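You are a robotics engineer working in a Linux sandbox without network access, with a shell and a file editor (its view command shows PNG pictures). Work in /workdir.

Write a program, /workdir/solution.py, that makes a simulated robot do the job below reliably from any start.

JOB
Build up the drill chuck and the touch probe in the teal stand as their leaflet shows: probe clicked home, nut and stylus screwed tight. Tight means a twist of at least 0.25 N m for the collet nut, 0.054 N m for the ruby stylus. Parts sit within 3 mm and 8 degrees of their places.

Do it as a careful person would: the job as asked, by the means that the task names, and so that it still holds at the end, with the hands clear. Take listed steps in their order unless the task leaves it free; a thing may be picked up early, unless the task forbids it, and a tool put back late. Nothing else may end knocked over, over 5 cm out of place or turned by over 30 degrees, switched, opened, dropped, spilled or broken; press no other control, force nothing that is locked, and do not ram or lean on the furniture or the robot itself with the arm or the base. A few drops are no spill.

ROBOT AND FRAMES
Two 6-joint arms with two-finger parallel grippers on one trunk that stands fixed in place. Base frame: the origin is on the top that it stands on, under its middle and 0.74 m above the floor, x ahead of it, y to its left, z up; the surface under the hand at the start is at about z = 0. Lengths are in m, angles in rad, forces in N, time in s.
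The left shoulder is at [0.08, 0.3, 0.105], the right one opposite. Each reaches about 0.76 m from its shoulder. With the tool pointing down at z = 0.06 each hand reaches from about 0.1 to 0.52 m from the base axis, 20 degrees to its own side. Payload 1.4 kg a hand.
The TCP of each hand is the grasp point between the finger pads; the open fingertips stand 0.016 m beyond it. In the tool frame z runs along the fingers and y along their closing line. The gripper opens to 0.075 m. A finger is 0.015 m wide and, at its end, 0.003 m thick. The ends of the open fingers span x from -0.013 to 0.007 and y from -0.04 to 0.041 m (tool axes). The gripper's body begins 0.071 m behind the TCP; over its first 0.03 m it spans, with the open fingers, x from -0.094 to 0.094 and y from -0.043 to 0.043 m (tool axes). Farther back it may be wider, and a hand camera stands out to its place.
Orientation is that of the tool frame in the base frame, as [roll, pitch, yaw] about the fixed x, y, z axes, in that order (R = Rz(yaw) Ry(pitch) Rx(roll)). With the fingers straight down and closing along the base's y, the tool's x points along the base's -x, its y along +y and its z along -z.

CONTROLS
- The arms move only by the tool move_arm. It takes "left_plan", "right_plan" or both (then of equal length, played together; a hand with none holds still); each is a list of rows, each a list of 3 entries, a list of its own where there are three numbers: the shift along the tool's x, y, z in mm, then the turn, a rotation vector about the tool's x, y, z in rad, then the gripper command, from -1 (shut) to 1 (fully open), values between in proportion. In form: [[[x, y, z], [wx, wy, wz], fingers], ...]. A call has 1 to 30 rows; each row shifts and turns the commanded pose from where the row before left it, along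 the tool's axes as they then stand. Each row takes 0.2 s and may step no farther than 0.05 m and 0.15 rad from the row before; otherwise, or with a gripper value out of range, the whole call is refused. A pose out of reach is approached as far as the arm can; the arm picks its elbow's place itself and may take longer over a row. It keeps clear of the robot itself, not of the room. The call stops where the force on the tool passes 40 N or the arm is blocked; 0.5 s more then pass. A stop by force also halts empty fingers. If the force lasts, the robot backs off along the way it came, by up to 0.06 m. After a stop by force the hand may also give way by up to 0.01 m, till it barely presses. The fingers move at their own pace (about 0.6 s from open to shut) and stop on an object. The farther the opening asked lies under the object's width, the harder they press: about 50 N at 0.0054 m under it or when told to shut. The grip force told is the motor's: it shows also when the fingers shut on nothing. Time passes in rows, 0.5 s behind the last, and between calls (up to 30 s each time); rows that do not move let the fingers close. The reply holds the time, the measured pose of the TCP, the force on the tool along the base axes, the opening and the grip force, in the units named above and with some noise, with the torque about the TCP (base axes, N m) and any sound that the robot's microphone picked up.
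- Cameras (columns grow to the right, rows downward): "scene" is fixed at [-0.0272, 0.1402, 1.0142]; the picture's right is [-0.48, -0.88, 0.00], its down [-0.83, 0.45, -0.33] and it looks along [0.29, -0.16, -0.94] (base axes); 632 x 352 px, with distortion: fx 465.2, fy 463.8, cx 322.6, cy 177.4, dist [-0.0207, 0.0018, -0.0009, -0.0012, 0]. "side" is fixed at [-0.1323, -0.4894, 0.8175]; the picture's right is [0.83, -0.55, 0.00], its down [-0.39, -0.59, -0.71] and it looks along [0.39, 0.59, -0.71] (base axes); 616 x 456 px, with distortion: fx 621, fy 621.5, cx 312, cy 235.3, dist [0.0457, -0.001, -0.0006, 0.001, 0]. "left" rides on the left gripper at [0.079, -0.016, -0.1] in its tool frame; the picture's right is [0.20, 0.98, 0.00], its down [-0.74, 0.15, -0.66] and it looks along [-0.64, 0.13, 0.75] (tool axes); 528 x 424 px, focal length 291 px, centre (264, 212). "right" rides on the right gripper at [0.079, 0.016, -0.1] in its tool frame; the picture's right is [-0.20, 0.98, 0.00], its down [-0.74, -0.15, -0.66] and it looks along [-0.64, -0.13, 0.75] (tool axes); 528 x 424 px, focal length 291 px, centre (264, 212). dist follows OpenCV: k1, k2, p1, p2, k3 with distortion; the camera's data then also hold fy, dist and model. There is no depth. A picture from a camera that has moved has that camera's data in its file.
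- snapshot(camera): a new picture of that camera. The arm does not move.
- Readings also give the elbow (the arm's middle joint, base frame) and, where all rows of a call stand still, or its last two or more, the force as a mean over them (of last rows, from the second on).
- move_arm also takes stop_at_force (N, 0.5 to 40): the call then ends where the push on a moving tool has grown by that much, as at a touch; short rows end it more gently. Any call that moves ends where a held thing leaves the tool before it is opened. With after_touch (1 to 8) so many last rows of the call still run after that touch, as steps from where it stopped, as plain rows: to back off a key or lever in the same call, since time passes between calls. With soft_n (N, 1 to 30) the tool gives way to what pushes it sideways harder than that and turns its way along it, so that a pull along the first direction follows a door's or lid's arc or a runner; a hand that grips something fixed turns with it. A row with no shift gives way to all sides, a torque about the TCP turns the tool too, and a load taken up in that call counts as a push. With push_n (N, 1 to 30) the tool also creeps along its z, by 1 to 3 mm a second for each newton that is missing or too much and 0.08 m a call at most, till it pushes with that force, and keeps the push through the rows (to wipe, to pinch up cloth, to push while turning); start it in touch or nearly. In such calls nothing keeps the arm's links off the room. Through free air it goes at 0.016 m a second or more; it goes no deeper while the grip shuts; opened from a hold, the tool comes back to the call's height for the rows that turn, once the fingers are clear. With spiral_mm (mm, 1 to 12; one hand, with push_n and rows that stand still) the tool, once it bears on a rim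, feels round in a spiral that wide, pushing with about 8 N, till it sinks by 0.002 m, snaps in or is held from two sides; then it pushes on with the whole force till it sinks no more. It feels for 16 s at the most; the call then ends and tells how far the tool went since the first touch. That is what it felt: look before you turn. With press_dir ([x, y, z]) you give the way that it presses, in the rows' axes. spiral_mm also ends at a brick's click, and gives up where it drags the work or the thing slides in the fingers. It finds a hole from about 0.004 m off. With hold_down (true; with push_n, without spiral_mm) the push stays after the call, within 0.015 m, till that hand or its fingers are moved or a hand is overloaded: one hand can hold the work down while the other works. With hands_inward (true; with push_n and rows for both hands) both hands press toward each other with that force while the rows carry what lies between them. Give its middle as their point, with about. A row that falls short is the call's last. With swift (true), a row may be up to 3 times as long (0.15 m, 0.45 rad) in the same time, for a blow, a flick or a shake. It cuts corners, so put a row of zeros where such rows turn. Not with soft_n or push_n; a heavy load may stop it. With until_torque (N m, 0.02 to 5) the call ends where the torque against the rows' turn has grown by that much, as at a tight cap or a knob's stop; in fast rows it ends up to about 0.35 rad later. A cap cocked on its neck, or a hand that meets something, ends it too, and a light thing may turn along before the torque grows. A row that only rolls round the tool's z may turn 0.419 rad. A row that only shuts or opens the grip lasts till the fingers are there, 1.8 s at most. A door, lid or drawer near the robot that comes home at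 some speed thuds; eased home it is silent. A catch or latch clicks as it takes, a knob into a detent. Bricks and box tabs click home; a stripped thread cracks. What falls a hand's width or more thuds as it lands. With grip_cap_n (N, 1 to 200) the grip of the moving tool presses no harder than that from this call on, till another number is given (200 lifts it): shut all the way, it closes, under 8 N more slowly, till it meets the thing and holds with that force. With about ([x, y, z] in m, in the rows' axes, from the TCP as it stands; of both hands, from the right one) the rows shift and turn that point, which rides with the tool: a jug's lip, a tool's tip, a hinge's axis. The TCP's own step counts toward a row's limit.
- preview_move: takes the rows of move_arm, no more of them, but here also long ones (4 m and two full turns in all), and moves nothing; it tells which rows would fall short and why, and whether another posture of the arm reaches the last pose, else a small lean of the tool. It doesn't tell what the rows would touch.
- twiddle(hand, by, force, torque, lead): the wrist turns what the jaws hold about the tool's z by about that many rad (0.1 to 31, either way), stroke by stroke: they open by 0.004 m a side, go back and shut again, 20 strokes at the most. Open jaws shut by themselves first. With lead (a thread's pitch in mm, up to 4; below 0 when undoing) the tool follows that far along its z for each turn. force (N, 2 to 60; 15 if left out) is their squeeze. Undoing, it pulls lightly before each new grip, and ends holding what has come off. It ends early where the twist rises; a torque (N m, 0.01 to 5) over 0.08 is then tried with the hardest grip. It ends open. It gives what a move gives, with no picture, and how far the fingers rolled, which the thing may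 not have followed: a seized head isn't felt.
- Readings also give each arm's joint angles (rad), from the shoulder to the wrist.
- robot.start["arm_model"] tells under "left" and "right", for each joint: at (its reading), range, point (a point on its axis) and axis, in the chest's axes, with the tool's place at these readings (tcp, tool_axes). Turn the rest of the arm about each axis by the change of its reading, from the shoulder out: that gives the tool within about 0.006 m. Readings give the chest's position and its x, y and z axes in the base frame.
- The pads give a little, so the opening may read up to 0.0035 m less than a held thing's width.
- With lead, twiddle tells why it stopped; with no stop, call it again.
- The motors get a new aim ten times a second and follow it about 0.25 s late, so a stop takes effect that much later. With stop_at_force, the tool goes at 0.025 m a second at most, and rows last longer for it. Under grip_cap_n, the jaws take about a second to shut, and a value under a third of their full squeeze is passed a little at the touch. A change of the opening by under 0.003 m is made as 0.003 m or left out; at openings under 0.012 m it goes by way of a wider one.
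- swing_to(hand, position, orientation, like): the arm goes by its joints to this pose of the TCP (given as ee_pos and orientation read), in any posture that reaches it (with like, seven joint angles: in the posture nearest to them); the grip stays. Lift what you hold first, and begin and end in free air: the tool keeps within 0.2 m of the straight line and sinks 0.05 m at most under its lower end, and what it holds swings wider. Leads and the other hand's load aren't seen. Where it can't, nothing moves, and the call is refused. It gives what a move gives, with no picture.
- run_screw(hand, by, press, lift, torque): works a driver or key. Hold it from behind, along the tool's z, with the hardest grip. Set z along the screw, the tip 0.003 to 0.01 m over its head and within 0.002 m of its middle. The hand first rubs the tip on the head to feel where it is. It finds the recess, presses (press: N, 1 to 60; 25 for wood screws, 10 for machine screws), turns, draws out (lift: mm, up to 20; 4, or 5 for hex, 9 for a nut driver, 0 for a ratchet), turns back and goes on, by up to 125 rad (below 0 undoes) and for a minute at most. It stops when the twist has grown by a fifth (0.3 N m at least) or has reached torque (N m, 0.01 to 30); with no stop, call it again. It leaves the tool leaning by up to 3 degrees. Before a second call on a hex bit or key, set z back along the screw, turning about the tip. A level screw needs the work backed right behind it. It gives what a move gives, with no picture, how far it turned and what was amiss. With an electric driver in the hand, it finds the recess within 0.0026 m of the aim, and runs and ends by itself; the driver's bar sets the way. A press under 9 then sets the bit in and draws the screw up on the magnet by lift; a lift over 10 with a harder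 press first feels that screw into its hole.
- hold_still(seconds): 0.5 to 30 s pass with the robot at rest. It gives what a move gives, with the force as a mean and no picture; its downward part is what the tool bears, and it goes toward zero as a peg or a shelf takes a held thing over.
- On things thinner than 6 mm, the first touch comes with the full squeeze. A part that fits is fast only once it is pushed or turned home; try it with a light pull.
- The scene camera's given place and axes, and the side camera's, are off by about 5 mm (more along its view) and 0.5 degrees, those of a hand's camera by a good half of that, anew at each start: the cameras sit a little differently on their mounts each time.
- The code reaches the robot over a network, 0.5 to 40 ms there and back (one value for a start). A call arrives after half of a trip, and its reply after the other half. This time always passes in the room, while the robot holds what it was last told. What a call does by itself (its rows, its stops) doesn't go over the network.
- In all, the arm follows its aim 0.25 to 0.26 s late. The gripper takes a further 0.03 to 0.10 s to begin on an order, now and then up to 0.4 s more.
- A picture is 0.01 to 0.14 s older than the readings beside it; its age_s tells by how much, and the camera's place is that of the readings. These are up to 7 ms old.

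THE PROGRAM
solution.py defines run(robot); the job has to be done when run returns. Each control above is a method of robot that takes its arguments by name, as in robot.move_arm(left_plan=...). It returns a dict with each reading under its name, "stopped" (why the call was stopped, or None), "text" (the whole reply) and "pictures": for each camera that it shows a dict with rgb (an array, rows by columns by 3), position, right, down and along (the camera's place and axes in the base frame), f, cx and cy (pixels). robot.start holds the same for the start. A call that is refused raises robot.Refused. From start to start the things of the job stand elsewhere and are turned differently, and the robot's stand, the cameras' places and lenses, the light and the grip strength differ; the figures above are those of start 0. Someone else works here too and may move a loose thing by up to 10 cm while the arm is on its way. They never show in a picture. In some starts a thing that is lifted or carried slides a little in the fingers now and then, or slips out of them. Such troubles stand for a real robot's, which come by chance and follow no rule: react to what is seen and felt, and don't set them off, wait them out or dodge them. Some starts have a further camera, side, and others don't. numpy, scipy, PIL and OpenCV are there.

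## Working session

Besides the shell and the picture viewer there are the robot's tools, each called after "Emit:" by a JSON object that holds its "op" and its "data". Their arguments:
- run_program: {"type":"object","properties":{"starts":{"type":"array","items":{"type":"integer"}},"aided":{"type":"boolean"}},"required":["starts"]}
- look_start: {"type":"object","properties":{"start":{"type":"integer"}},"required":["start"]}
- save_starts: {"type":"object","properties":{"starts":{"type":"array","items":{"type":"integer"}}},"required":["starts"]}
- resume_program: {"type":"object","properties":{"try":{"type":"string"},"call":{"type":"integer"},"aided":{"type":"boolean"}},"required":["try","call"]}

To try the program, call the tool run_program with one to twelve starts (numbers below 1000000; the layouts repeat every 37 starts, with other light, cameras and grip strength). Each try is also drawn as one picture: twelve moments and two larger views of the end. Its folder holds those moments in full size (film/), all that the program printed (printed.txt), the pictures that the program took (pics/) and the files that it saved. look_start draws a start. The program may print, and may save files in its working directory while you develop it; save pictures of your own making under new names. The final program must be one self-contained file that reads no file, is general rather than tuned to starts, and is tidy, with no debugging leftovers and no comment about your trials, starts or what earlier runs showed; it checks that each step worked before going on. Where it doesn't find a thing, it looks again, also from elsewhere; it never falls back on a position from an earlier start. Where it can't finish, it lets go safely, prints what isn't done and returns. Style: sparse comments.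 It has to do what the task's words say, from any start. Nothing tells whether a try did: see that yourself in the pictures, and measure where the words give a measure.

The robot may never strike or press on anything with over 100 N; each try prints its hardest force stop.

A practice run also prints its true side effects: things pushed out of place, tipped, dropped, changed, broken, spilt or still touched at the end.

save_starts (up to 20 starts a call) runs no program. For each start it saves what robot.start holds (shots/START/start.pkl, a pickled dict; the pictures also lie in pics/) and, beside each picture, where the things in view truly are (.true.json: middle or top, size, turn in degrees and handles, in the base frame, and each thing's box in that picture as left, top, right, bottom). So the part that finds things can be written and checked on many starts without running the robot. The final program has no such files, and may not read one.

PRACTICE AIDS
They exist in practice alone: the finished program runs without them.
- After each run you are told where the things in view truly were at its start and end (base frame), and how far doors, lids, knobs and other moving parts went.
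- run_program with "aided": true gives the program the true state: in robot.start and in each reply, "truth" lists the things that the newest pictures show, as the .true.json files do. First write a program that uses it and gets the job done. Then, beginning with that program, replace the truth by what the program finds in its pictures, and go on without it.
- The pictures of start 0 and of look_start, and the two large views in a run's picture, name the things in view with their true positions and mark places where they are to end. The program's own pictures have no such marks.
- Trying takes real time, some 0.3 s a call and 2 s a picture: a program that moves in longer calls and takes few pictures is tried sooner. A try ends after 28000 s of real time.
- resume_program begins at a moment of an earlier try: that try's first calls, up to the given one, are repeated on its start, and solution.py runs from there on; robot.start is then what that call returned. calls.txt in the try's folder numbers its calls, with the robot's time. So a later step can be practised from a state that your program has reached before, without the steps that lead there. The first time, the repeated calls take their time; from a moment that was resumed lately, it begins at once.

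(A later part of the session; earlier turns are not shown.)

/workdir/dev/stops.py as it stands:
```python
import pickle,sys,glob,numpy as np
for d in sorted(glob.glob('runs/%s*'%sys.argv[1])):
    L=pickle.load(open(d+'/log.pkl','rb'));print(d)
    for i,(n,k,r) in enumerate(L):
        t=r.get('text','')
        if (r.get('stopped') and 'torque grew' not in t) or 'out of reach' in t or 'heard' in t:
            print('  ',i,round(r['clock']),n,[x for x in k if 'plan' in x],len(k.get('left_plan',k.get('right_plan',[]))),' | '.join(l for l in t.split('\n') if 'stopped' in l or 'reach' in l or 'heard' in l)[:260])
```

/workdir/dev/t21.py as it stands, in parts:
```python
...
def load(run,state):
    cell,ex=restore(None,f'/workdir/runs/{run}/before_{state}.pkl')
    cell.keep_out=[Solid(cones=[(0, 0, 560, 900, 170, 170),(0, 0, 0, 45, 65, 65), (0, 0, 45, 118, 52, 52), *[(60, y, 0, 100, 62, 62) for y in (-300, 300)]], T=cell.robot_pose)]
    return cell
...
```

Emit:
{"op": "run_program", "data": {"starts": [3,5,12,18,22,23,24,25], "aided": true}}

```text
start 3: the program ran to its end; ended at 1553 s after 758 calls; force stops 0; side effects: none; picture: runs/038_start3/film.png
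truly, at the start (base frame, m): collet chuck middle [0.122, 0.168, 0.019], turned 24.0 degrees; gold collet middle [0.375, 0.179, 0.016], turned 25.0 degrees; twist drill middle [0.199, -0.14, 0.052], turned -90.0 degrees; probe shank middle [0.169, 0.11, 0.02], turned -62.0 degrees; collet nut middle [0.254, -0.084, 0.032], turned -82.0 degrees; touch probe middle [0.351, -0.027, 0.02], turned -49.0 degrees; ruby stylus middle [0.261, -0.14, 0.047], turned -90.0 degrees; aluminium billet middle [0.301, -0.3, 0.018], turned -2.0 degrees; brass wedge middle [0.303, -0.219, 0.016], turned -87.0 degrees; leaflet middle [0.517, 0.14, 0.133], turned -88.0 degrees; leaflet middle [0.514, -0.48, 0.133], turned -90.0 degrees; fixed jaw middle [0.21, -0.302, 0.011], turned -92.0 degrees; sliding jaw middle [0.21, -0.238, 0.011], turned -92.0 degrees; aluminium billet middle [0.301, -0.66, 0.018], turned 2.0 degrees; fixed jaw middle [0.21, -0.658, 0.011], turned 92.0 degrees
truly, at the end (base frame, m): collet chuck middle [0.257, 0.117, 0.071], turned 90.0 degrees; gold collet middle [0.257, 0.117, 0.124], turned -30.0 degrees; twist drill middle [0.21, -0.043, 0.048], turned -85.0 degrees; probe shank middle [0.257, 0.023, 0.064], turned 88.0 degrees; collet nut middle [0.254, -0.084, 0.032], turned -82.0 degrees; touch probe middle [0.351, -0.027, 0.02], turned -49.0 degrees; ruby stylus middle [0.261, -0.14, 0.047], turned -90.0 degrees; fixed jaw middle [0.21, -0.302, 0.011], turned -92.0 degrees; aluminium billet middle [0.301, -0.3, 0.018], turned -2.0 degrees; sliding jaw middle [0.21, -0.238, 0.011], turned -92.0 degrees; brass wedge middle [0.303, -0.219, 0.016], turned -87.0 degrees; leaflet middle [0.514, -0.48, 0.133], turned -90.0 degrees; fixed jaw middle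 [0.21, -0.658, 0.011], turned 92.0 degrees; aluminium billet middle [0.301, -0.66, 0.018], turned 2.0 degrees; sliding jaw middle [0.21, -0.722, 0.011], turned 92.0 degrees
Stopped because the drill was not found. Not built in: drill, nut, probe, stylus.

start 5: the program ran to its end; ended at 345 s after 163 calls; force stops 1, the hardest at 40 N; side effects: tp chuck is still touched; picture: runs/038_start5/film.png
truly, at the start (base frame, m): collet chuck middle [0.349, 0.193, 0.023], turned -117.0 degrees; gold collet middle [0.364, 0.098, 0.016], turned -148.0 degrees; twist drill middle [0.199, -0.04, 0.052], turned -90.0 degrees; probe shank middle [0.226, 0.419, 0.02], turned 169.0 degrees; collet nut middle [0.253, 0.017, 0.032], turned -91.0 degrees; touch probe middle [0.163, 0.204, 0.02], turned 5.0 degrees; ruby stylus middle [0.261, -0.04, 0.047], turned -90.0 degrees; leaflet middle [0.512, 0.235, 0.133], turned -86.0 degrees; leaflet middle [0.514, -0.38, 0.133], turned -90.0 degrees; aluminium billet middle [0.301, -0.2, 0.018], turned -2.0 degrees; brass wedge middle [0.303, -0.119, 0.016], turned -87.0 degrees; fixed jaw middle [0.21, -0.202, 0.011], turned -92.0 degrees; sliding jaw middle [0.21, -0.138, 0.011], turned -92.0 degrees; aluminium billet middle [0.301, -0.56, 0.018], turned 2.0 degrees; fixed jaw middle [0.21, -0.558, 0.011], turned 92.0 degrees; sliding jaw middle [0.21, -0.622, 0.011], turned 92.0 degrees
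truly, at the end (base frame, m): collet chuck middle [0.259, 0.216, 0.084], turned -87.0 degrees; gold collet middle [0.364, 0.098, 0.016], turned -148.0 degrees; twist drill middle [0.199, -0.04, 0.052], turned -90.0 degrees; probe shank middle [0.226, 0.419, 0.02], turned 169.0 degrees; collet nut middle [0.253, 0.017, 0.032], turned -91.0 degrees; touch probe middle [0.163, 0.204, 0.02], turned 5.0 degrees; ruby stylus middle [0.261, -0.04, 0.047], turned -90.0 degrees; leaflet middle [0.512, 0.235, 0.133], turned -86.0 degrees; brass wedge middle [0.303, -0.119, 0.016], turned -87.0 degrees; sliding jaw middle [0.21, -0.138, 0.011], turned -92.0 degrees; aluminium billet middle [0.301, -0.2, 0.018], turned -2.0 degrees; fixed jaw middle [0.21, -0.202, 0.011], turned -92.0 degrees
Stopped because the right arm can't reach that far. Not built in: chuck, shank, collet, drill, nut, probe, stylus.
The hands are not clear: the right arm can't reach that far.

start 12: the program ran to its end; ended at 2261 s after 1413 calls; force stops 0; side effects: none; picture: runs/038_start12/film.png
truly, at the start (base frame, m): collet chuck middle [0.364, 0.088, 0.023], turned -79.0 degrees; gold collet middle [0.18, 0.011, 0.016], turned 163.0 degrees; twist drill middle [0.199, -0.14, 0.052], turned -90.0 degrees; probe shank middle [0.153, 0.152, 0.022], turned -53.0 degrees; collet nut middle [0.277, -0.089, 0.032], turned -93.0 degrees; touch probe middle [0.402, -0.105, 0.02], turned -90.0 degrees; ruby stylus middle [0.261, -0.14, 0.047], turned -90.0 degrees; aluminium billet middle [0.301, -0.3, 0.018], turned -2.0 degrees; brass wedge middle [0.303, -0.219, 0.016], turned -87.0 degrees; leaflet middle [0.514, -0.48, 0.133], turned -90.0 degrees; fixed jaw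 middle [0.21, -0.302, 0.011], turned -92.0 degrees; sliding jaw middle [0.21, -0.238, 0.011], turned -92.0 degrees; leaflet middle [0.521, 0.163, 0.133], turned -81.0 degrees; aluminium billet middle [0.301, -0.66, 0.018], turned 2.0 degrees; fixed jaw middle [0.21, -0.658, 0.011], turned 92.0 degrees
truly, at the end (base frame, m): collet chuck middle [0.257, 0.117, 0.071], turned 88.0 degrees; gold collet middle [0.257, 0.117, 0.124], turned -164.0 degrees; twist drill middle [0.257, 0.117, 0.156], turned 79.0 degrees; probe shank middle [0.257, 0.023, 0.064], turned -92.0 degrees; collet nut middle [0.257, 0.117, 0.133], turned -127.0 degrees; touch probe middle [0.257, 0.023, 0.132], turned 148.0 degrees; ruby stylus middle [0.257, 0.023, 0.187], turned 71.0 degrees; fixed jaw middle [0.21, -0.302, 0.011], turned -92.0 degrees; aluminium billet middle [0.301, -0.3, 0.018], turned -2.0 degrees; sliding jaw middle [0.21, -0.238, 0.011], turned -92.0 degrees; brass wedge middle [0.303, -0.219, 0.016], turned -87.0 degrees; fixed jaw middle [0.21, -0.658, 0.011], turned 92.0 degrees; leaflet middle [0.514, -0.48, 0.133], turned -90.0 degrees; aluminium billet middle [0.301, -0.66, 0.018], turned 2.0 degrees; sliding jaw middle [0.21, -0.722, 0.011], turned 92.0 degrees; leaflet middle [0.521, 0.163, 0.133], turned -81.0 degrees

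start 18: the program ran to its end; ended at 1240 s after 757 calls; force stops 0; side effects: none; picture: runs/038_start18/film.png
truly, at the start (base frame, m): collet chuck middle [0.248, 0.505, 0.022], turned 14.0 degrees; gold collet middle [0.379, 0.159, 0.016], turned -161.0 degrees; twist drill middle [0.199, 0.06, 0.052], turned -90.0 degrees; probe shank middle [0.372, 0.358, 0.018], turned 141.0 degrees; collet nut middle [0.25, 0.105, 0.032], turned -89.0 degrees; touch probe middle [0.355, 0.238, 0.02], turned -100.0 degrees; ruby stylus middle [0.261, 0.06, 0.047], turned -90.0 degrees; leaflet middle [0.514, -0.28, 0.133], turned -90.0 degrees; leaflet middle [0.521, 0.284, 0.133], turned -90.0 degrees; aluminium billet middle [0.301, -0.46, 0.018], turned 2.0 degrees; aluminium billet middle [0.301, -0.1, 0.018], turned -2.0 degrees; fixed jaw middle [0.21, -0.458, 0.011], turned 92.0 degrees; fixed jaw middle [0.21, -0.102, 0.011], turned -92.0 degrees; brass wedge middle [0.303, -0.019, 0.016], turned -87.0 degrees; sliding jaw middle [0.21, -0.038, 0.011], turned -92.0 degrees
truly, at the end (base frame, m): collet chuck middle [0.257, 0.317, 0.071], turned -92.0 degrees; gold collet middle [0.257, 0.317, 0.124], turned -84.0 degrees; twist drill middle [0.083, 0.115, 0.006], turned 93.0 degrees; probe shank middle [0.257, 0.223, 0.064], turned -90.0 degrees; collet nut middle [0.25, 0.105, 0.032], turned -89.0 degrees; touch probe middle [0.377, 0.235, 0.02], turned -10.0 degrees; ruby stylus middle [0.261, 0.06, 0.047], turned -90.0 degrees; fixed jaw middle [0.21, -0.458, 0.011], turned 92.0 degrees; aluminium billet middle [0.301, -0.46, 0.018], turned 2.0 degrees; sliding jaw middle [0.21, -0.522, 0.011], turned 92.0 degrees; leaflet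 middle [0.521, 0.284, 0.133], turned -90.0 degrees; leaflet middle [0.514, -0.28, 0.133], turned -90.0 degrees; fixed jaw middle [0.21, -0.102, 0.011], turned -92.0 degrees; aluminium billet middle [0.301, -0.1, 0.018], turned -2.0 degrees
Stopped because the hands can't get at the drill. Not built in: drill, nut, probe, stylus.

start 22: the program ran to its end; ended at 2793 s after 1585 calls; force stops 0; side effects: none; picture: runs/038_start22/film.png
truly, at the start (base frame, m): collet chuck middle [0.295, 0.31, 0.022], turned 3.0 degrees; gold collet middle [0.073, 0.077, 0.016], turned -143.0 degrees; twist drill middle [0.199, -0.14, 0.052], turned -90.0 degrees; probe shank middle [0.334, 0.025, 0.02], turned 90.0 degrees; collet nut middle [0.252, -0.095, 0.032], turned -93.0 degrees; touch probe middle [0.194, 0.08, 0.02], turned -173.0 degrees; ruby stylus middle [0.261, -0.14, 0.047], turned -90.0 degrees; aluminium billet middle [0.301, -0.3, 0.018], turned -2.0 degrees; brass wedge middle [0.303, -0.219, 0.016], turned -87.0 degrees; leaflet middle [0.508, 0.108, 0.133], turned -92.0 degrees; leaflet middle [0.514, -0.48, 0.133], turned -90.0 degrees; fixed jaw middle [0.21, -0.302, 0.011], turned -92.0 degrees; sliding jaw middle [0.21, -0.238, 0.011], turned -92.0 degrees; aluminium billet middle [0.301, -0.66, 0.018], turned 2.0 degrees; fixed jaw middle [0.21, -0.658, 0.011], turned 92.0 degrees
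truly, at the end (base frame, m): collet chuck middle [0.257, 0.117, 0.071], turned -92.0 degrees; gold collet middle [0.257, 0.117, 0.124], turned -64.0 degrees; twist drill middle [0.257, 0.117, 0.156], turned -101.0 degrees; probe shank middle [0.257, 0.023, 0.064], turned 88.0 degrees; collet nut middle [0.257, 0.117, 0.133], turned -110.0 degrees; touch probe middle [0.257, 0.023, 0.132], turned -132.0 degrees; ruby stylus middle [0.257, 0.023, 0.187], turned 27.0 degrees; fixed jaw middle [0.21, -0.302, 0.011], turned -92.0 degrees; aluminium billet middle [0.301, -0.3, 0.018], turned -2.0 degrees; sliding jaw middle [0.21, -0.238, 0.011], turned -92.0 degrees; brass wedge middle [0.303, -0.219, 0.016], turned -87.0 degrees; leaflet middle [0.514, -0.48, 0.133], turned -90.0 degrees; fixed jaw middle [0.21, -0.658, 0.011], turned 92.0 degrees; aluminium billet middle [0.301, -0.66, 0.018], turned 2.0 degrees; sliding jaw middle [0.21, -0.722, 0.011], turned 92.0 degrees

start 23: the program ran to its end; ended at 647 s after 230 calls; force stops 0; side effects: none; picture: runs/038_start23/film.png
truly, at the start (base frame, m): collet chuck middle [0.246, 0.376, 0.022], turned -141.0 degrees; gold collet middle [0.381, 0.016, 0.016], turned -27.0 degrees; twist drill middle [0.199, -0.09, 0.052], turned -90.0 degrees; probe shank middle [0.371, 0.234, 0.02], turned 9.0 degrees; collet nut middle [0.261, -0.028, 0.032], turned -96.0 degrees; touch probe middle [0.365, 0.119, 0.02], turned 110.0 degrees; ruby stylus middle [0.261, -0.09, 0.047], turned -90.0 degrees; aluminium billet middle [0.301, -0.25, 0.018], turned -2.0 degrees; leaflet middle [0.514, -0.43, 0.133], turned -90.0 degrees; brass wedge middle [0.303, -0.169, 0.016], turned -87.0 degrees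; leaflet middle [0.524, 0.108, 0.133], turned -91.0 degrees; fixed jaw middle [0.21, -0.252, 0.011], turned -92.0 degrees; sliding jaw middle [0.21, -0.188, 0.011], turned -92.0 degrees; aluminium billet middle [0.301, -0.61, 0.018], turned 2.0 degrees; fixed jaw middle [0.21, -0.608, 0.011], turned 92.0 degrees
truly, at the end (base frame, m): collet chuck middle [0.246, 0.376, 0.022], turned -141.0 degrees; gold collet middle [0.381, 0.016, 0.016], turned -27.0 degrees; twist drill middle [0.199, -0.09, 0.052], turned -90.0 degrees; probe shank middle [0.387, 0.346, 0.017], turned 102.0 degrees; collet nut middle [0.261, -0.028, 0.032], turned -96.0 degrees; touch probe middle [0.365, 0.119, 0.02], turned 110.0 degrees; ruby stylus middle [0.261, -0.09, 0.047], turned -90.0 degrees; fixed jaw middle [0.21, -0.252, 0.011], turned -92.0 degrees; aluminium billet middle [0.301, -0.25, 0.018], turned -2.0 degrees; fixed jaw middle [0.21, -0.608, 0.011], turned 92.0 degrees; aluminium billet middle [0.301, -0.61, 0.018], turned 2.0 degrees; leaflet middle [0.514, -0.43, 0.133], turned -90.0 degrees; sliding jaw middle [0.21, -0.188, 0.011], turned -92.0 degrees; sliding jaw middle [0.21, -0.672, 0.011], turned 92.0 degrees; brass wedge middle [0.303, -0.169, 0.016], turned -87.0 degrees
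Stopped because the chuck isn't where it was. Not built in: chuck, shank, collet, drill, nut, probe, stylus.

start 24: the program ran to its end; ended at 1707 s after 1114 calls; force stops 0; side effects: none; picture: runs/038_start24/film.png
truly, at the start (base frame, m): collet chuck middle [0.117, 0.165, 0.022], turned 16.0 degrees; gold collet middle [0.093, -0.032, 0.016], turned -109.0 degrees; twist drill middle [0.199, -0.19, 0.052], turned -90.0 degrees; probe shank middle [0.342, -0.074, 0.018], turned -45.0 degrees; collet nut middle [0.259, -0.134, 0.032], turned -91.0 degrees; touch probe middle [0.119, 0.002, 0.02], turned -16.0 degrees; ruby stylus middle [0.261, -0.19, 0.047], turned -90.0 degrees; brass wedge middle [0.303, -0.269, 0.016], turned -87.0 degrees; aluminium billet middle [0.301, -0.35, 0.018], turned -2.0 degrees; sliding jaw middle [0.21, -0.288, 0.011], turned -92.0 degrees; fixed jaw middle [0.21, -0.352, 0.011], turned -92.0 degrees; leaflet middle [0.514, -0.53, 0.133], turned -90.0 degrees; leaflet middle [0.514, 0.02, 0.133], turned -90.0 degrees; aluminium billet middle [0.301, -0.71, 0.018], turned 2.0 degrees
truly, at the end (base frame, m): collet chuck middle [0.257, 0.067, 0.071], turned 88.0 degrees; twist drill middle [0.257, 0.066, 0.156], turned -91.0 degrees; probe shank middle [0.257, -0.027, 0.064], turned -92.0 degrees; collet nut middle [0.257, 0.067, 0.133], turned -115.0 degrees; touch probe middle [0.257, -0.027, 0.132], turned 41.0 degrees; ruby stylus middle [0.257, -0.027, 0.187], turned -48.0 degrees; fixed jaw middle [0.21, -0.352, 0.011], turned -92.0 degrees; aluminium billet middle [0.301, -0.35, 0.018], turned -2.0 degrees; sliding jaw middle [0.21, -0.288, 0.011], turned -92.0 degrees; brass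 wedge middle [0.303, -0.269, 0.016], turned -87.0 degrees; leaflet middle [0.514, -0.53, 0.133], turned -90.0 degrees; fixed jaw middle [0.21, -0.708, 0.011], turned 92.0 degrees; aluminium billet middle [0.301, -0.71, 0.018], turned 2.0 degrees; sliding jaw middle [0.21, -0.772, 0.011], turned 92.0 degrees

start 25: the program ran to its end; ended at 1154 s after 498 calls; force stops 0; side effects: none; picture: runs/038_start25/film.png
truly, at the start (base frame, m): collet chuck middle [0.223, 0.311, 0.022], turned 18.0 degrees; gold collet middle [0.116, -0.233, 0.016], turned 11.0 degrees; twist drill middle [0.199, -0.14, 0.052], turned -90.0 degrees; probe shank middle [0.397, -0.038, 0.023], turned 173.0 degrees; collet nut middle [0.262, -0.097, 0.032], turned -91.0 degrees; touch probe middle [0.132, 0.095, 0.02], turned 91.0 degrees; ruby stylus middle [0.261, -0.14, 0.047], turned -90.0 degrees; aluminium billet middle [0.301, -0.3, 0.018], turned -2.0 degrees; brass wedge middle [0.303, -0.219, 0.016], turned -87.0 degrees; leaflet middle [0.514, -0.48, 0.133], turned -90.0 degrees; fixed jaw middle [0.21, -0.302, 0.011], turned -92.0 degrees; sliding jaw middle [0.21, -0.238, 0.011], turned -92.0 degrees; leaflet middle [0.493, 0.129, 0.133], turned -83.0 degrees; aluminium billet middle [0.301, -0.66, 0.018], turned 2.0 degrees; fixed jaw middle [0.21, -0.658, 0.011], turned 92.0 degrees
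truly, at the end (base frame, m): collet chuck middle [0.257, 0.117, 0.071], turned -92.0 degrees; gold collet middle [0.116, -0.233, 0.016], turned 11.0 degrees; twist drill middle [0.199, -0.14, 0.052], turned -90.0 degrees; probe shank middle [0.257, 0.023, 0.064], turned -92.0 degrees; collet nut middle [0.262, -0.097, 0.032], turned -91.0 degrees; touch probe middle [0.132, 0.095, 0.02], turned 91.0 degrees; ruby stylus middle [0.261, -0.14, 0.047], turned -90.0 degrees; fixed jaw middle [0.21, -0.302, 0.011], turned -92.0 degrees; aluminium billet middle [0.301, -0.3, 0.018], turned -2.0 degrees; sliding jaw middle [0.21, -0.238, 0.011], turned -92.0 degrees; brass wedge middle [0.303, -0.219, 0.016], turned -87.0 degrees; fixed jaw middle [0.21, -0.658, 0.011], turned 92.0 degrees; leaflet middle [0.514, -0.48, 0.133], turned -90.0 degrees; aluminium billet middle [0.301, -0.66, 0.018], turned 2.0 degrees; sliding jaw middle [0.21, -0.722, 0.011], turned 92.0 degrees
Stopped because the hands can't get at the collet. Not built in: collet, drill, nut, probe, stylus.
```

```bash
cd /workdir; grep -v "  fit \|   low" runs/038_start5/dev.txt | cut -c1-210 | sed -n '10,70p'; python dev/stops.py 038 | cut -c1-300 | head
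```

```text
    drill true [ -58.  -210.5   52. ] 0 -90.0 mine-true (array([-0.1, -0.6,  0.5]), 0)
    stylus true [   4.  -210.5   47. ] 0 -90.0 mine-true (array([ 0.1, -0.4,  0.1]), 0)
state before_rescue clock 130.5
===== chuck 130.5 57 465
state before_chuck clock 130.5
  take chuck left at 10.0 lean 90.0 room 1.9 False 0.76 [-1.3  1.1  0.2  2.8  5.4  0.2]
  at tcp [104.4  15.4  26.4] miss [ 0.9  0.1  0.1 -0.1 -1.  -0.3] lag [ 4.7  6.2  0.3 -6.2 -4.9 -1.8] [ 0.9  0.4 -2.4] F [-4.8  1.4 -0.4] open 58.1
  shut tcp [104.9  15.6  26.7] miss [ 0.5 -0.1 -0.2  0.8  0.5  1.7] lag [ 3.8  7.6 -0.1 -4.5 -5.   1.2] [ 0.4  0.2 -2.7] F [-1.1  0.1  1.7] open 45.5
TROUBLE chuck 180.0 the chuck slipped out of the fingers
 search chuck [0.0978 0.0228 0.0764]
  leaflet [156.2  57.6   1.1]
  leaflet [ 156.9 -552.4    3.4]
    shank true [-31.  248.5  20. ] 84 169.0 mine-true (array([ 1.4, -0.7,  1.7]), 89)
    probe true [-94.   33.5  20. ] 90 5.0 mine-true (array([ 0.4,  0.9, -0.5]), 91)
    chuck true [95.  29.5 19. ] 76 150.0 mine-true (array([ 0.1,  0.8, -0.5]), 76)
    nut true [  -4.  -153.5   32. ] 0 -91.0 mine-true (array([-0.2, -0.5, -0.4]), 0)
    collet true [107.  -72.5  16. ] 0 -148.0 mine-true (array([0.1, 0.5, 0.1]), 0)
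    drill true [ -58.  -210.5   52. ] 0 -90.0 mine-true (array([-0.1, -0.6,  0.5]), 0)
    stylus true [   4.  -210.5   47. ] 0 -90.0 mine-true (array([ 0.1, -0.4,  0.1]), 0)
  take chuck right at 37.0 lean 80.0 room 5.8 False 0.65 [-0.3 -0.5  0.   3.2  6.   0.9]
  at tcp [128.1   8.3  34. ] miss [ 1.4 -2.2 -0.9 -4.3  1.4 -2.2] lag [-5.5  2.5 -2.7  1.8 -4.6  2.7] [ 3.4 -2.2 -0.9] F [ 1.1  0.8 -3.5] open 43.9
  shut tcp [128.7   7.4  33.3] miss [ 0.8 -1.3 -0.1 -4.3  1.8 -1.4] lag [ 0.2  3.3 -7.4  5.7 -4.9  0.7] [ 0.9  0.  -0.1] F [6.1 5.7 2.4] open 30.4
  hold chuck False 0.63 [ 0.9 -1.   0.9  8.2 24.3 20.6]
  hold chuck False 0.73 [-0.2  0.5  0.5 29.  18.4 -0.2]
  sight 2 0.71 [ 1.5  0.2 -1.2  8.4  2.9 -0.1]
    chuck true [  0.   48.5 162. ] 3 -88.0 mine-true (array([0.7, 0.4, 0.2]), 3)
  sight 1 0.76 [ 0.   0.3 -0.   1.9  2.1 -0. ]
    chuck true [  0.   46.5 152. ] 0 -88.0 mine-true (array([ 0.3,  0.6, -0.4]), 0)
  hover tcp [  1.8  43.  195.1] miss [-0.3 -0.   0.1  2.3  0.1  3.2] lag [ 0.2 -1.3 -9.  21.8 -5.4 12.4] [ 0.1 -0.6  1.2] F [ 0.2  0.5 -5.2] open 30.4
  height 151.7
  wiggled [  5.6  -2.2 106.8] [-1.2  0.6 -5. ]
  hold chuck False 0.65 [ -4.8   5.3  -0.9 130.3  83.1 -23.7]
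  sight 0 0.0 [ 0.  0.  0. -0.  0. -0.]
    chuck true [ 2.  46.5 84. ] 7 -90.0 mine-true (array([0.9, 1.2, 4.7]), 8)
  sight 0 0.0 [ 0.  0.  0. -0.  0. -0.]
    chuck true [ 2.  46.5 84. ] 7 -90.0 mine-true (array([0.9, 1.2, 4.7]), 8)
  hold chuck False 0.68 [ -4.6   6.   -2.3 149.8 102.2 -24.2]
  sight 0 0.0 [ 0.  0.  0.  0. -0. -0.]
    chuck true [ 2.  45.5 84. ] 7 -87.0 mine-true (array([0.4, 0.6, 4.3]), 7)
  sight 0 0.0 [ 0.  0.  0.  0. -0. -0.]
    chuck true [ 2.  45.5 84. ] 7 -87.0 mine-true (array([0.4, 0.6, 4.3]), 7)
TROUBLE chuck 344.9 the right arm can't reach that far
TROUBLE chuck 344.9 the right arm can't reach that far
TROUBLE chuck 344.9 the right arm can't reach that far
TROUBLE chuck 344.9 the right arm can't reach that far
END 344.9 163 745
runs/038_start12
   319 579 move_arm ['left_plan'] 1 left hand out of reach, approached as far as the arm can: row 1 (row 1: the arm would meet the robot's body; short by 0.005 m and 0.017 rad)
   320 580 move_arm ['left_plan'] 1 left hand out of reach, approached as far as the arm can: row 1 (row 1: the arm would meet the robot's body; short by 0.013 m and 0.035 rad)
   321 581 move_arm ['left_plan'] 1 left hand out of reach, approached as far as the arm can: row 1 (row 1: the arm would meet the robot's body; short by 0.014 m and 0.035 rad)
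   1054 1650 move_arm ['left_plan'] 3 heard: snap
   1089 1701 move_arm ['left_plan'] 1 heard: thud
runs/038_start18
runs/038_start22
   230 378 move_arm ['left_plan'] 30 stopped in row 5 (left hand): the held thing left the tool; the commanded pose is now the measured one
   268 478 move_arm ['left_plan'] 30 stopped in row 18 (left hand): the held thing left the tool; the commanded pose is now the measured one
```

```bash
cd /workdir && cut -c1-200 runs/038_start23/dev.txt | head -90
```

```text
  leaflet [168.5 -10.2   1.4]
  leaflet [ 157.9 -552.2    2.7]
  leaflet [168.4 -10.   -0.1]
  leaflet [ 158.7 -551.9    0.6]
     fit chuck [130.2 116.6  21.4] [0.98 0.15 0.12] [   0.39    0.48    0.7  2463.  ]
     fit chuck [-17.2 250.9  21.4] [-0.75 -0.66 -0.  ] [   0.38    0.46    0.67 1311.  ]
     fit chuck [130.2 116.7  21.2] [0.98 0.15 0.12] [   0.38    0.46    0.7  2455.  ]
     fit chuck [-16.6 251.4  21.5] [-0.73 -0.68  0.05] [   0.33    0.45    0.55 1308.  ]
     fit chuck [130.3 116.5  21.7] [0.98 0.14 0.13] [   0.37    0.46    0.71 2467.  ]
     fit chuck [130.3 116.5  21.7] [0.98 0.14 0.13] [   0.37    0.46    0.7  2467.  ]
     fit chuck [134.7 117.9  20.4] [0.98 0.15 0.1 ] [   0.39    0.46    0.51 2369.  ]
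     fit chuck [130.2 116.7  21.4] [0.98 0.15 0.12] [   0.38    0.47    0.7  2466.  ]
     fit chuck [130.6 117.   21. ] [0.98 0.15 0.11] [   0.38    0.46    0.67 2418.  ]
     fit chuck [-17.3 250.9  21.4] [-0.75 -0.66  0.  ] [   0.38    0.47    0.67 1303.  ]
     fit shank [-19.2 246.8  23. ] [-0.74 -0.68 -0.02] [   0.42   -0.11    0.53 1155.  ]
     fit shank [-17.3 250.9  21.3] [-0.75 -0.66 -0.  ] [   0.34   -0.17    0.62 1219.  ]
     fit shank [-17.2 251.   21.2] [-0.75 -0.66 -0.  ] [   0.39   -0.12    0.62 1225.  ]
     fit shank [-17.2 250.9  21.3] [-0.75 -0.66 -0.  ] [   0.38   -0.12    0.63 1216.  ]
     fit probe [113.9 -16.2  19.9] [-0.34  0.94 -0.02] [   0.34    0.29    0.8  1123.  ]
     fit probe [114.  -16.1  19.8] [-0.35  0.94 -0.02] [   0.34    0.29    0.81 1119.  ]
     fit probe [113.9 -16.2  19.9] [-0.34  0.94 -0.02] [   0.34    0.29    0.8  1129.  ]
     fit probe [113.9 -16.2  19.9] [-0.34  0.94 -0.02] [   0.34    0.29    0.8  1123.  ]
     fit probe [114.  -16.1  19.8] [-0.35  0.94 -0.02] [   0.34    0.29    0.8  1125.  ]
     fit nut [-35.5 238.7  21.5] [ 0.83  0.56 -0.04] [  0.35   0.44   0.53 504.  ]
     fit nut [   3.7 -149.    20.2] [0. 0. 1.] [   0.35    0.38    0.88 1105.  ]
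     fit nut [   3.8 -149.1   38.1] [ 0.    0.01 -1.  ] [  0.35   0.38   0.67 932.  ]
     fit nut [-36.2 236.8  23.2] [ 0.76  0.65 -0.03] [  0.36   0.45   0.55 524.  ]
     fit nut [-33.6 239.7  22.1] [0.76 0.65 0.02] [  0.36   0.44   0.53 541.  ]
     fit collet [ 124.8 -104.5   -0.2] [-0.01  0.    1.  ] [  0.28   0.41   0.82 623.  ]
     fit collet [108.2 -98.2  10.8] [ 0.91 -0.39  0.11] [  0.13   0.15   0.51 640.  ]
     fit collet [ 124.9 -104.2   -0.2] [-0.01 -0.01  1.  ] [  0.26   0.38   0.82 623.  ]
     fit collet [ 124.7 -104.5   -0.2] [-0.  0.  1.] [  0.28   0.4    0.82 623.  ]
     fit collet [ 126.8 -106.3   28.1] [-0.    0.02 -1.  ] [  0.18   0.21   0.56 532.  ]
     fit collet [ 127.7 -105.1   33.2] [-0.  0. -1.] [  0.29   0.34   0.55 633.  ]
     fit drill [ -58.1 -210.7    4.8] [ 0. -0.  1.] [  0.08   0.12   0.81 598.  ]
     fit stylus [   4.1 -210.7   21.1] [0. 0. 1.] [  0.23   0.49   0.83 581.  ]
  leaflet [168.3 -10.2   0.2]
  leaflet [ 158.5 -552.     0.7]
     fit shank [-16.4 250.3  20.1] [-0.73 -0.68 -0.03] [   0.39   -0.1     0.57 1319.  ]
     fit shank [-20.3 247.7  21.8] [-0.76 -0.65 -0.02] [   0.35   -0.13    0.53 1297.  ]
     fit shank [-17.5 250.7  21.4] [-0.75 -0.66  0.01] [   0.34   -0.16    0.63 1352.  ]
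     fit shank [-17.4 250.7  21.4] [-0.75 -0.66  0.  ] [   0.34   -0.16    0.64 1344.  ]
     fit shank [-17.3 250.8  21.3] [-0.75 -0.66  0.  ] [   0.33   -0.16    0.63 1355.  ]
     fit shank [-20.3 248.1  21.2] [-0.76 -0.65 -0.04] [   0.35   -0.13    0.54 1320.  ]
    shank true [114.  113.5  20. ] 84 9.0 mine-true (array([-118.5,  147.8,    0.6]), 92)
    probe true [108.   -1.5  20. ] 90 110.0 mine-true (array([ 0.3,  0.8, -0.5]), 91)
    chuck true [-11.  255.5  22. ] 90 -141.0 mine-true (array([ 132.2, -140.2,   -1.7]), 83)
    nut true [   4.  -148.5   32. ] 0 -96.0 mine-true (array([-0.3, -0.5, -0.3]), 0)
    collet true [ 124.  -104.5   16. ] 0 -27.0 mine-true (array([ 0.6,  0. , -0.2]), 0)
    drill true [ -58.  -210.5   52. ] 0 -90.0 mine-true (array([ 0. , -0.4,  0.8]), 0)
    stylus true [   4.  -210.5   47. ] 0 -90.0 mine-true (array([ 0.1, -0.2,  0.6]), 0)
state before_rescue clock 219.1
===== chuck 219.1 80 541
state before_chuck clock 219.1
  take chuck left at 10.0 lean 105.0 room 3.8 False 0.69 [-1.4 -0.9  0.4 -2.4 11.1  6.3]
  at tcp [134.7 117.4  24.8] miss [-0.3 -0.3  0.7 -0.5 -2.5 -2.1] lag [ 2.   1.4 -3.5  1.2 -2.8 -3.3] [0.8 0.2 0.5] F [-1.8  1.   0.2] open 58.1
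  shut tcp [134.7 117.3  24.8] miss [-0.3 -0.2  0.7 -0.7 -4.7 -0.7] lag [ 1.7 -0.4 -1.3 -1.5 -2.2 -1.4] [0.8 0.1 0.6] F [-1.5 -0.9  0.8] open 45.1
  hold chuck False 0.7 [-0.6  0.1  1.5 -1.3  4.2  6.6]
  put down [134.8 247.5  23. ] [-0.14  0.99  0.02] 16.5
  hold chuck False 0.66 [ 0.1 -0.3  0.1 -6.9 -1.   2.3]
     low [ 1.   1.1 36.2] [-143.3  989.6] 4.9 [ 2.4  0.8 -2.6]
     fit chuck [127.5 241.6  21.7] [-0.21  0.95  0.24] [  0.38   0.56   0.51 215.  ]
    chuck true [-11.  255.5  22. ] 90 -141.0 mine-true None
 search chuck [0.1348 0.2475 0.023 ]
  leaflet [168.9 -10.3   0.7]
  leaflet [ 157.9 -552.2    2.7]
     fit chuck [127.3 242.4  20.9] [-0.21  0.95  0.22] [  0.24   0.6    0.62 854.  ]
     fit chuck [127.3 242.4  20.9] [-0.21  0.95  0.22] [  0.24   0.6    0.63 854.  ]
     fit chuck [127.3 242.7  20.7] [-0.22  0.95  0.23] [  0.25   0.6    0.63 861.  ]
     fit chuck [127.5 242.   20.6] [-0.2   0.97  0.15] [  0.32   0.62   0.61 850.  ]
     fit chuck [127.3 242.4  20.9] [-0.21  0.95  0.22] [  0.23   0.6    0.62 857.  ]
     fit chuck [127.3 242.5  20.8] [-0.21  0.95  0.22] [  0.23   0.6    0.63 857.  ]
     fit chuck [127.7 241.7  20.1] [-0.19  0.97  0.14] [  0.32   0.66   0.61 844.  ]
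    shank true [130.  225.5  17. ] 76 102.0 mine-true (array([-134.5,   35.8,    3.6]), 92)
    probe true [108.   -1.5  20. ] 90 110.0 mine-true (array([ 0.3,  0.8, -0.5]), 91)
    chuck true [-11.  255.5  22. ] 90 -141.0 mine-true (array([140.3, -22.4,  -2.8]), 81)
    nut true [   4.  -148.5   32. ] 0 -96.0 mine-true (array([-0.3, -0.5, -0.3]), 0)
    collet true [ 124.  -104.5   16. ] 0 -27.0 mine-true (array([ 0.6,  0. , -0.2]), 0)
    drill true [ -58.  -210.5   52. ] 0 -90.0 mine-true (array([ 0. , -0.4,  0.8]), 0)
    stylus true [   4.  -210.5   47. ] 0 -90.0 mine-true (array([ 0.1, -0.2,  0.6]), 0)
  take chuck left at 10.0 lean 45.0 room 6.0 False 0.38 [-0.8 -0.9  0.6 32.1  4.8 13.2]
TROUBLE chuck 334.0 the chuck isn't where it was
 search chuck [0.1267 0.2411 0.0212]
  leaflet [168.2 -10.1   0.7]
  leaflet [ 157.9 -552.2    2.7]
     fit chuck [127.5 242.9  20.5] [-0.22  0.95  0.24] [  0.15   0.49   0.57 817.  ]
     fit chuck [126.2 240.3  21.4] [-0.26  0.96  0.13] [  0.17   0.49   0.53 819.  ]
     fit chuck [127.5 242.9  20.5] [-0.21  0.95  0.24] [  0.14   0.49   0.58 816.  ]
     fit chuck [127.7 243.5  20.3] [-0.23  0.93  0.28] [  0.17   0.56   0.57 807.  ]
    shank true [130.  225.5  17. ] 76 102.0 mine-true (array([-134.5,   35.8,    3.6]), 92)
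```

```bash
cd /workdir && grep -A14 "  hover" runs/038_start5/dev.txt | cut -c1-200 | head -16; python - <<'E'
import pickle,numpy as np
L=pickle.load(open('runs/038_start5/log.pkl','rb'))
for i,(n,k,r) in enumerate(L):
    if i>=118 and n=='move_arm' and 'right_plan' in k:
        P=k['right_plan'];print(i,len(P),np.sum([p[0] for p in P],0).round(1),np.round(np.array(r['right_ee_pos'])*1000,1),np.round(r['right_orientation'],2),r['right_contact_force'],r['stopped'],r['text'][:90] if r['stopped'] else '')
    elif i>=118: print(i,n,k if n!='move_arm' else 'left')
E
```

```text
  hover tcp [  1.8  43.  195.1] miss [-0.3 -0.   0.1  2.3  0.1  3.2] lag [ 0.2 -1.3 -9.  21.8 -5.4 12.4] [ 0.1 -0.6  1.2] F [ 0.2  0.5 -5.2] open 30.4
     low [ 0.2 -0.2 72.9] [-0.8  1.8] 0.9 [ 2.4  2.6 -4.5]
     low [ 0.6  0.7 69.9] [-3.  -3.1] 0.6 [ 0.2 -1.  -2.2]
     low [-0.4 -0.6 67.9] [-0.6  1.9] 1.4 [-7.9 -7.2 -7. ]
     low [ 0.1 -0.2 67.6] [-2.6 -0.1] 3.9 [-8.7 -8.2 -6.5]
     low [ 0.2  0.3 65.7] [-3.5 -6.3] 4.8 [ 6.3  5.  -2.7]
  height 151.7
  wiggled [  5.6  -2.2 106.8] [-1.2  0.6 -5. ]
  hold chuck False 0.65 [ -4.8   5.3  -0.9 130.3  83.1 -23.7]
  sight 0 0.0 [ 0.  0.  0. -0.  0. -0.]
    chuck true [ 2.  46.5 84. ] 7 -90.0 mine-true (array([0.9, 1.2, 4.7]), 8)
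  sight 0 0.0 [ 0.  0.  0. -0.  0. -0.]
    chuck true [ 2.  46.5 84. ] 7 -90.0 mine-true (array([0.9, 1.2, 4.7]), 8)
  hold chuck False 0.68 [ -4.6   6.   -2.3 149.8 102.2 -24.2]
  sight 0 0.0 [ 0.  0.  0.  0. -0. -0.]
118 move_arm left
119 hold_still {'seconds': 0.5}
120 snapshot {'camera': 'left'}
121 2 [5.1 2.3 2.5] [260.3 214.8 208.2] [-2.96  1.4  -0.74] [-5.0, -5.5, -6.6] None 
122 1 [ 6.2 -1.5  2.9] [260.6 217.6 201.3] [-3.03  1.39 -0.81] [-2.8, -4.2, -5.3] None 
123 1 [2.5 0.2 0.4] [261.  218.2 200.9] [-2.98  1.39 -0.76] [2.2, 0.4, -2.8] None 
124 1 [2.3 1.1 0.1] [260.4 218.1 197.8] [-3.04  1.4  -0.82] [-0.1, -1.5, -3.7] None 
125 1 [-0.9 -0.1 -0.9] [260.8 218.  197.1] [-3.03  1.39 -0.81] [2.7, 2.3, -3.8] None 
126 1 [-1.6  0.3 -0.5] [260.8 217.8 196.7] [-3.04  1.39 -0.82] [2.2, 2.5, -3.9] None 
127 1 [-1.9  0.2 -0.5] [261.8 216.3 197.8] [-3.05  1.39 -0.83] [-6.2, -4.3, -7.5] None 
128 1 [-1.  -1.2 -0.3] [261.6 218.5 199.3] [-3.01  1.4  -0.79] [3.2, 2.8, -3.9] None 
129 1 [ 0.6  1.1 -0.7] [261.7 216.4 198. ] [-3.06  1.39 -0.84] [-3.7, -4.1, -6.4] None 
130 1 [-0.7 -1.2 -0.3] [261.1 217.3 197.4] [-3.02  1.39 -0.81] [-1.3, -0.3, -6.0] None 
131 hold_still {'seconds': 0.5}
132 snapshot {'camera': 'right'}
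133 snapshot {'camera': 'left'}
134 1 [2.9 0.5 0.6] [260.6 217.2 195.7] [-3.02  1.39 -0.81] [2.4, 2.6, -4.5] None 
135 1 [3.  0.3 0.7] [261.5 217.7 192.6] [-3.    1.39 -0.78] [0.2, -1.0, -2.2] None 
136 1 [3.  1.  0.3] [260.8 216.6 190.6] [-3.02  1.39 -0.8 ] [-7.9, -7.2, -7.0] None 
137 1 [ 3.  -0.5  0.6] [262.6 216.4 190.3] [-3.    1.39 -0.79] [-8.7, -8.2, -6.5] None 
138 1 [2.9 0.1 0.6] [262.3 216.8 188.4] [-2.99  1.39 -0.77] [6.3, 5.0, -2.7] None 
139 1 [27.7  1.5 -0.3] [264.5 214.8 164.4] [ 2.96  1.35 -1.12] [0.7, 1.1, -2.2] None 
140 26 [19.6  0.1  5.1] [266.6 218.5 141.7] [ 2.88  1.31 -1.24] [-1.2, 0.6, -5.0] None 
141 1 [26.3 -4.9  2.7] [269.2 218.4 132.3] [ 2.87  1.29 -1.25] [-0.2, 2.5, -2.4] None 
142 1 [ 9.4 -2.8  0.8] [266.6 219.5 126.5] [ 2.86  1.28 -1.26] [-7.0, -5.4, -2.2] None 
143 13 [-102.4    4.8  -21.4] [270.8 219.4 133.9] [ 2.84  1.17 -1.31] [-7.9, -2.1, -19.9] None 
144 5 [-68.2  19.  -14.8] [269.9 218.5 128.9] [ 2.8   1.24 -1.32] [1.1, -2.6, -1.1] stopped in row 5 (right hand): the arm was blocked; the commanded pose is now the measured one clock: 313.6
left_ee_pos: [0.2501, 0.3319, 0.1521]
left_orientation: [-2.763, 0.592, 2.778
145 6 [-109.1   10.8  -21. ] [271.8 218.8 134.4] [ 2.78  1.27 -1.35] [-8.1, -4.3, -22.1] None 
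146 5 [-71.4  10.1  -8.9] [269.4 218.2 127.6] [ 2.84  1.25 -1.3 ] [1.0, -3.9, 2.1] stopped in row 5 (right hand): the arm was blocked; the commanded pose is now the measured one clock: 317.1
left_ee_pos: [0.25, 0.3319, 0.1522]
left_orientation: [-2.763, 0.592, 2.778]

147 7 [-111.2    9.5  -18.5] [271.9 217.9 135.8] [ 2.8   1.28 -1.34] [-0.1, 7.3, -21.4] None 
148 5 [-70.5  10.   -7.9] [270.5 218.8 129.4] [ 2.84  1.25 -1.32] [1.3, -3.2, 1.4] stopped in row 5 (right hand): the arm was blocked; the commanded pose is now the measured one clock: 320.8
left_ee_pos: [0.25, 0.3318, 0.1522]
left_orientation: [-2.763, 0.592, 2.778]

149 6 [-109.4   11.4  -18.6] [271.7 217.8 135.1] [ 2.8   1.27 -1.35] [-7.5, -2.8, -21.3] None 
150 5 [-71.   10.2  -8.2] [271.1 217.4 130.2] [ 2.9   1.24 -1.25] [-0.9, -1.2, -1.4] stopped in row 5 (right hand): the arm was blocked; the commanded pose is now the measured one clock: 324.6
left_ee_pos: [0.25, 0.3319, 0.1522]
left_orientation: [-2.763, 0.592, 2.778]

151 6 [-108.8    9.8  -18.1] [272.2 217.2 136.4] [ 2.79  1.27 -1.37] [1.3, 5.8, -18.5] None 
152 hold_still {'seconds': 0.5}
153 snapshot {'camera': 'right'}
154 5 [-75.    9.9  -8.3] [270.4 215.4 132. ] [ 2.94  1.12 -1.16] [-5.0, -4.9, -2.9] stopped in row 5 (right hand): the force on the tool passed its limit at 40 N (the readings are from after the stop); the commanded pose is now the measured one clock: 331.5
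left_ee_pos: [0.25, 0.3319, 0.1522]
left_orientation: [-2.763, 0.592, 2.778]

155 6 [-106.     9.   -29.6] [271.5 215.8 137.7] [ 2.96  1.11 -1.14] [-7.9, -1.1, -22.3] None 
156 5 [-70.5   9.7 -15.9] [269.3 215.1 131. ] [ 3.    1.09 -1.09] [-3.0, -3.1, -4.2] stopped in row 5 (right hand): the arm was blocked; the commanded pose is now the measured one clock: 335.0
left_ee_pos: [0.25, 0.3319, 0.1522]
left_orientation: [-2.763, 0.592, 2.778]

157 6 [-106.3    6.2  -32.5] [272.1 215.4 137.6] [ 2.94  1.12 -1.15] [-10.6, -4.2, -23.2] None 
158 5 [-70.3   8.7 -17. ] [270.2 214.2 131.7] [ 2.98  1.09 -1.1 ] [-0.5, -2.3, -0.4] stopped in row 5 (right hand): the arm was blocked; the commanded pose is now the measured one clock: 338.5
left_ee_pos: [0.25, 0.332, 0.1522]
left_orientation: [-2.763, 0.592, 2.778]
l
159 6 [-106.1    6.9  -31. ] [271.7 215.1 137.8] [ 2.96  1.11 -1.14] [-8.9, -5.7, -22.9] None 
160 5 [-70.    8.5 -17. ] [270.  214.2 131.8] [ 2.98  1.09 -1.1 ] [-2.3, -2.2, -2.4] stopped in row 5 (right hand): the arm was blocked; the commanded pose is now the measured one clock: 342.1
left_ee_pos: [0.25, 0.332, 0.1522]
left_orientation: [-2.763, 0.592, 2.778]
l
161 6 [-105.8    6.7  -31.3] [272.  214.4 138.6] [ 2.96  1.11 -1.14] [-2.8, -1.2, -17.5] None 
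162 hold_still {'seconds': 0.5}
163 snapshot {'camera': 'right'}
```

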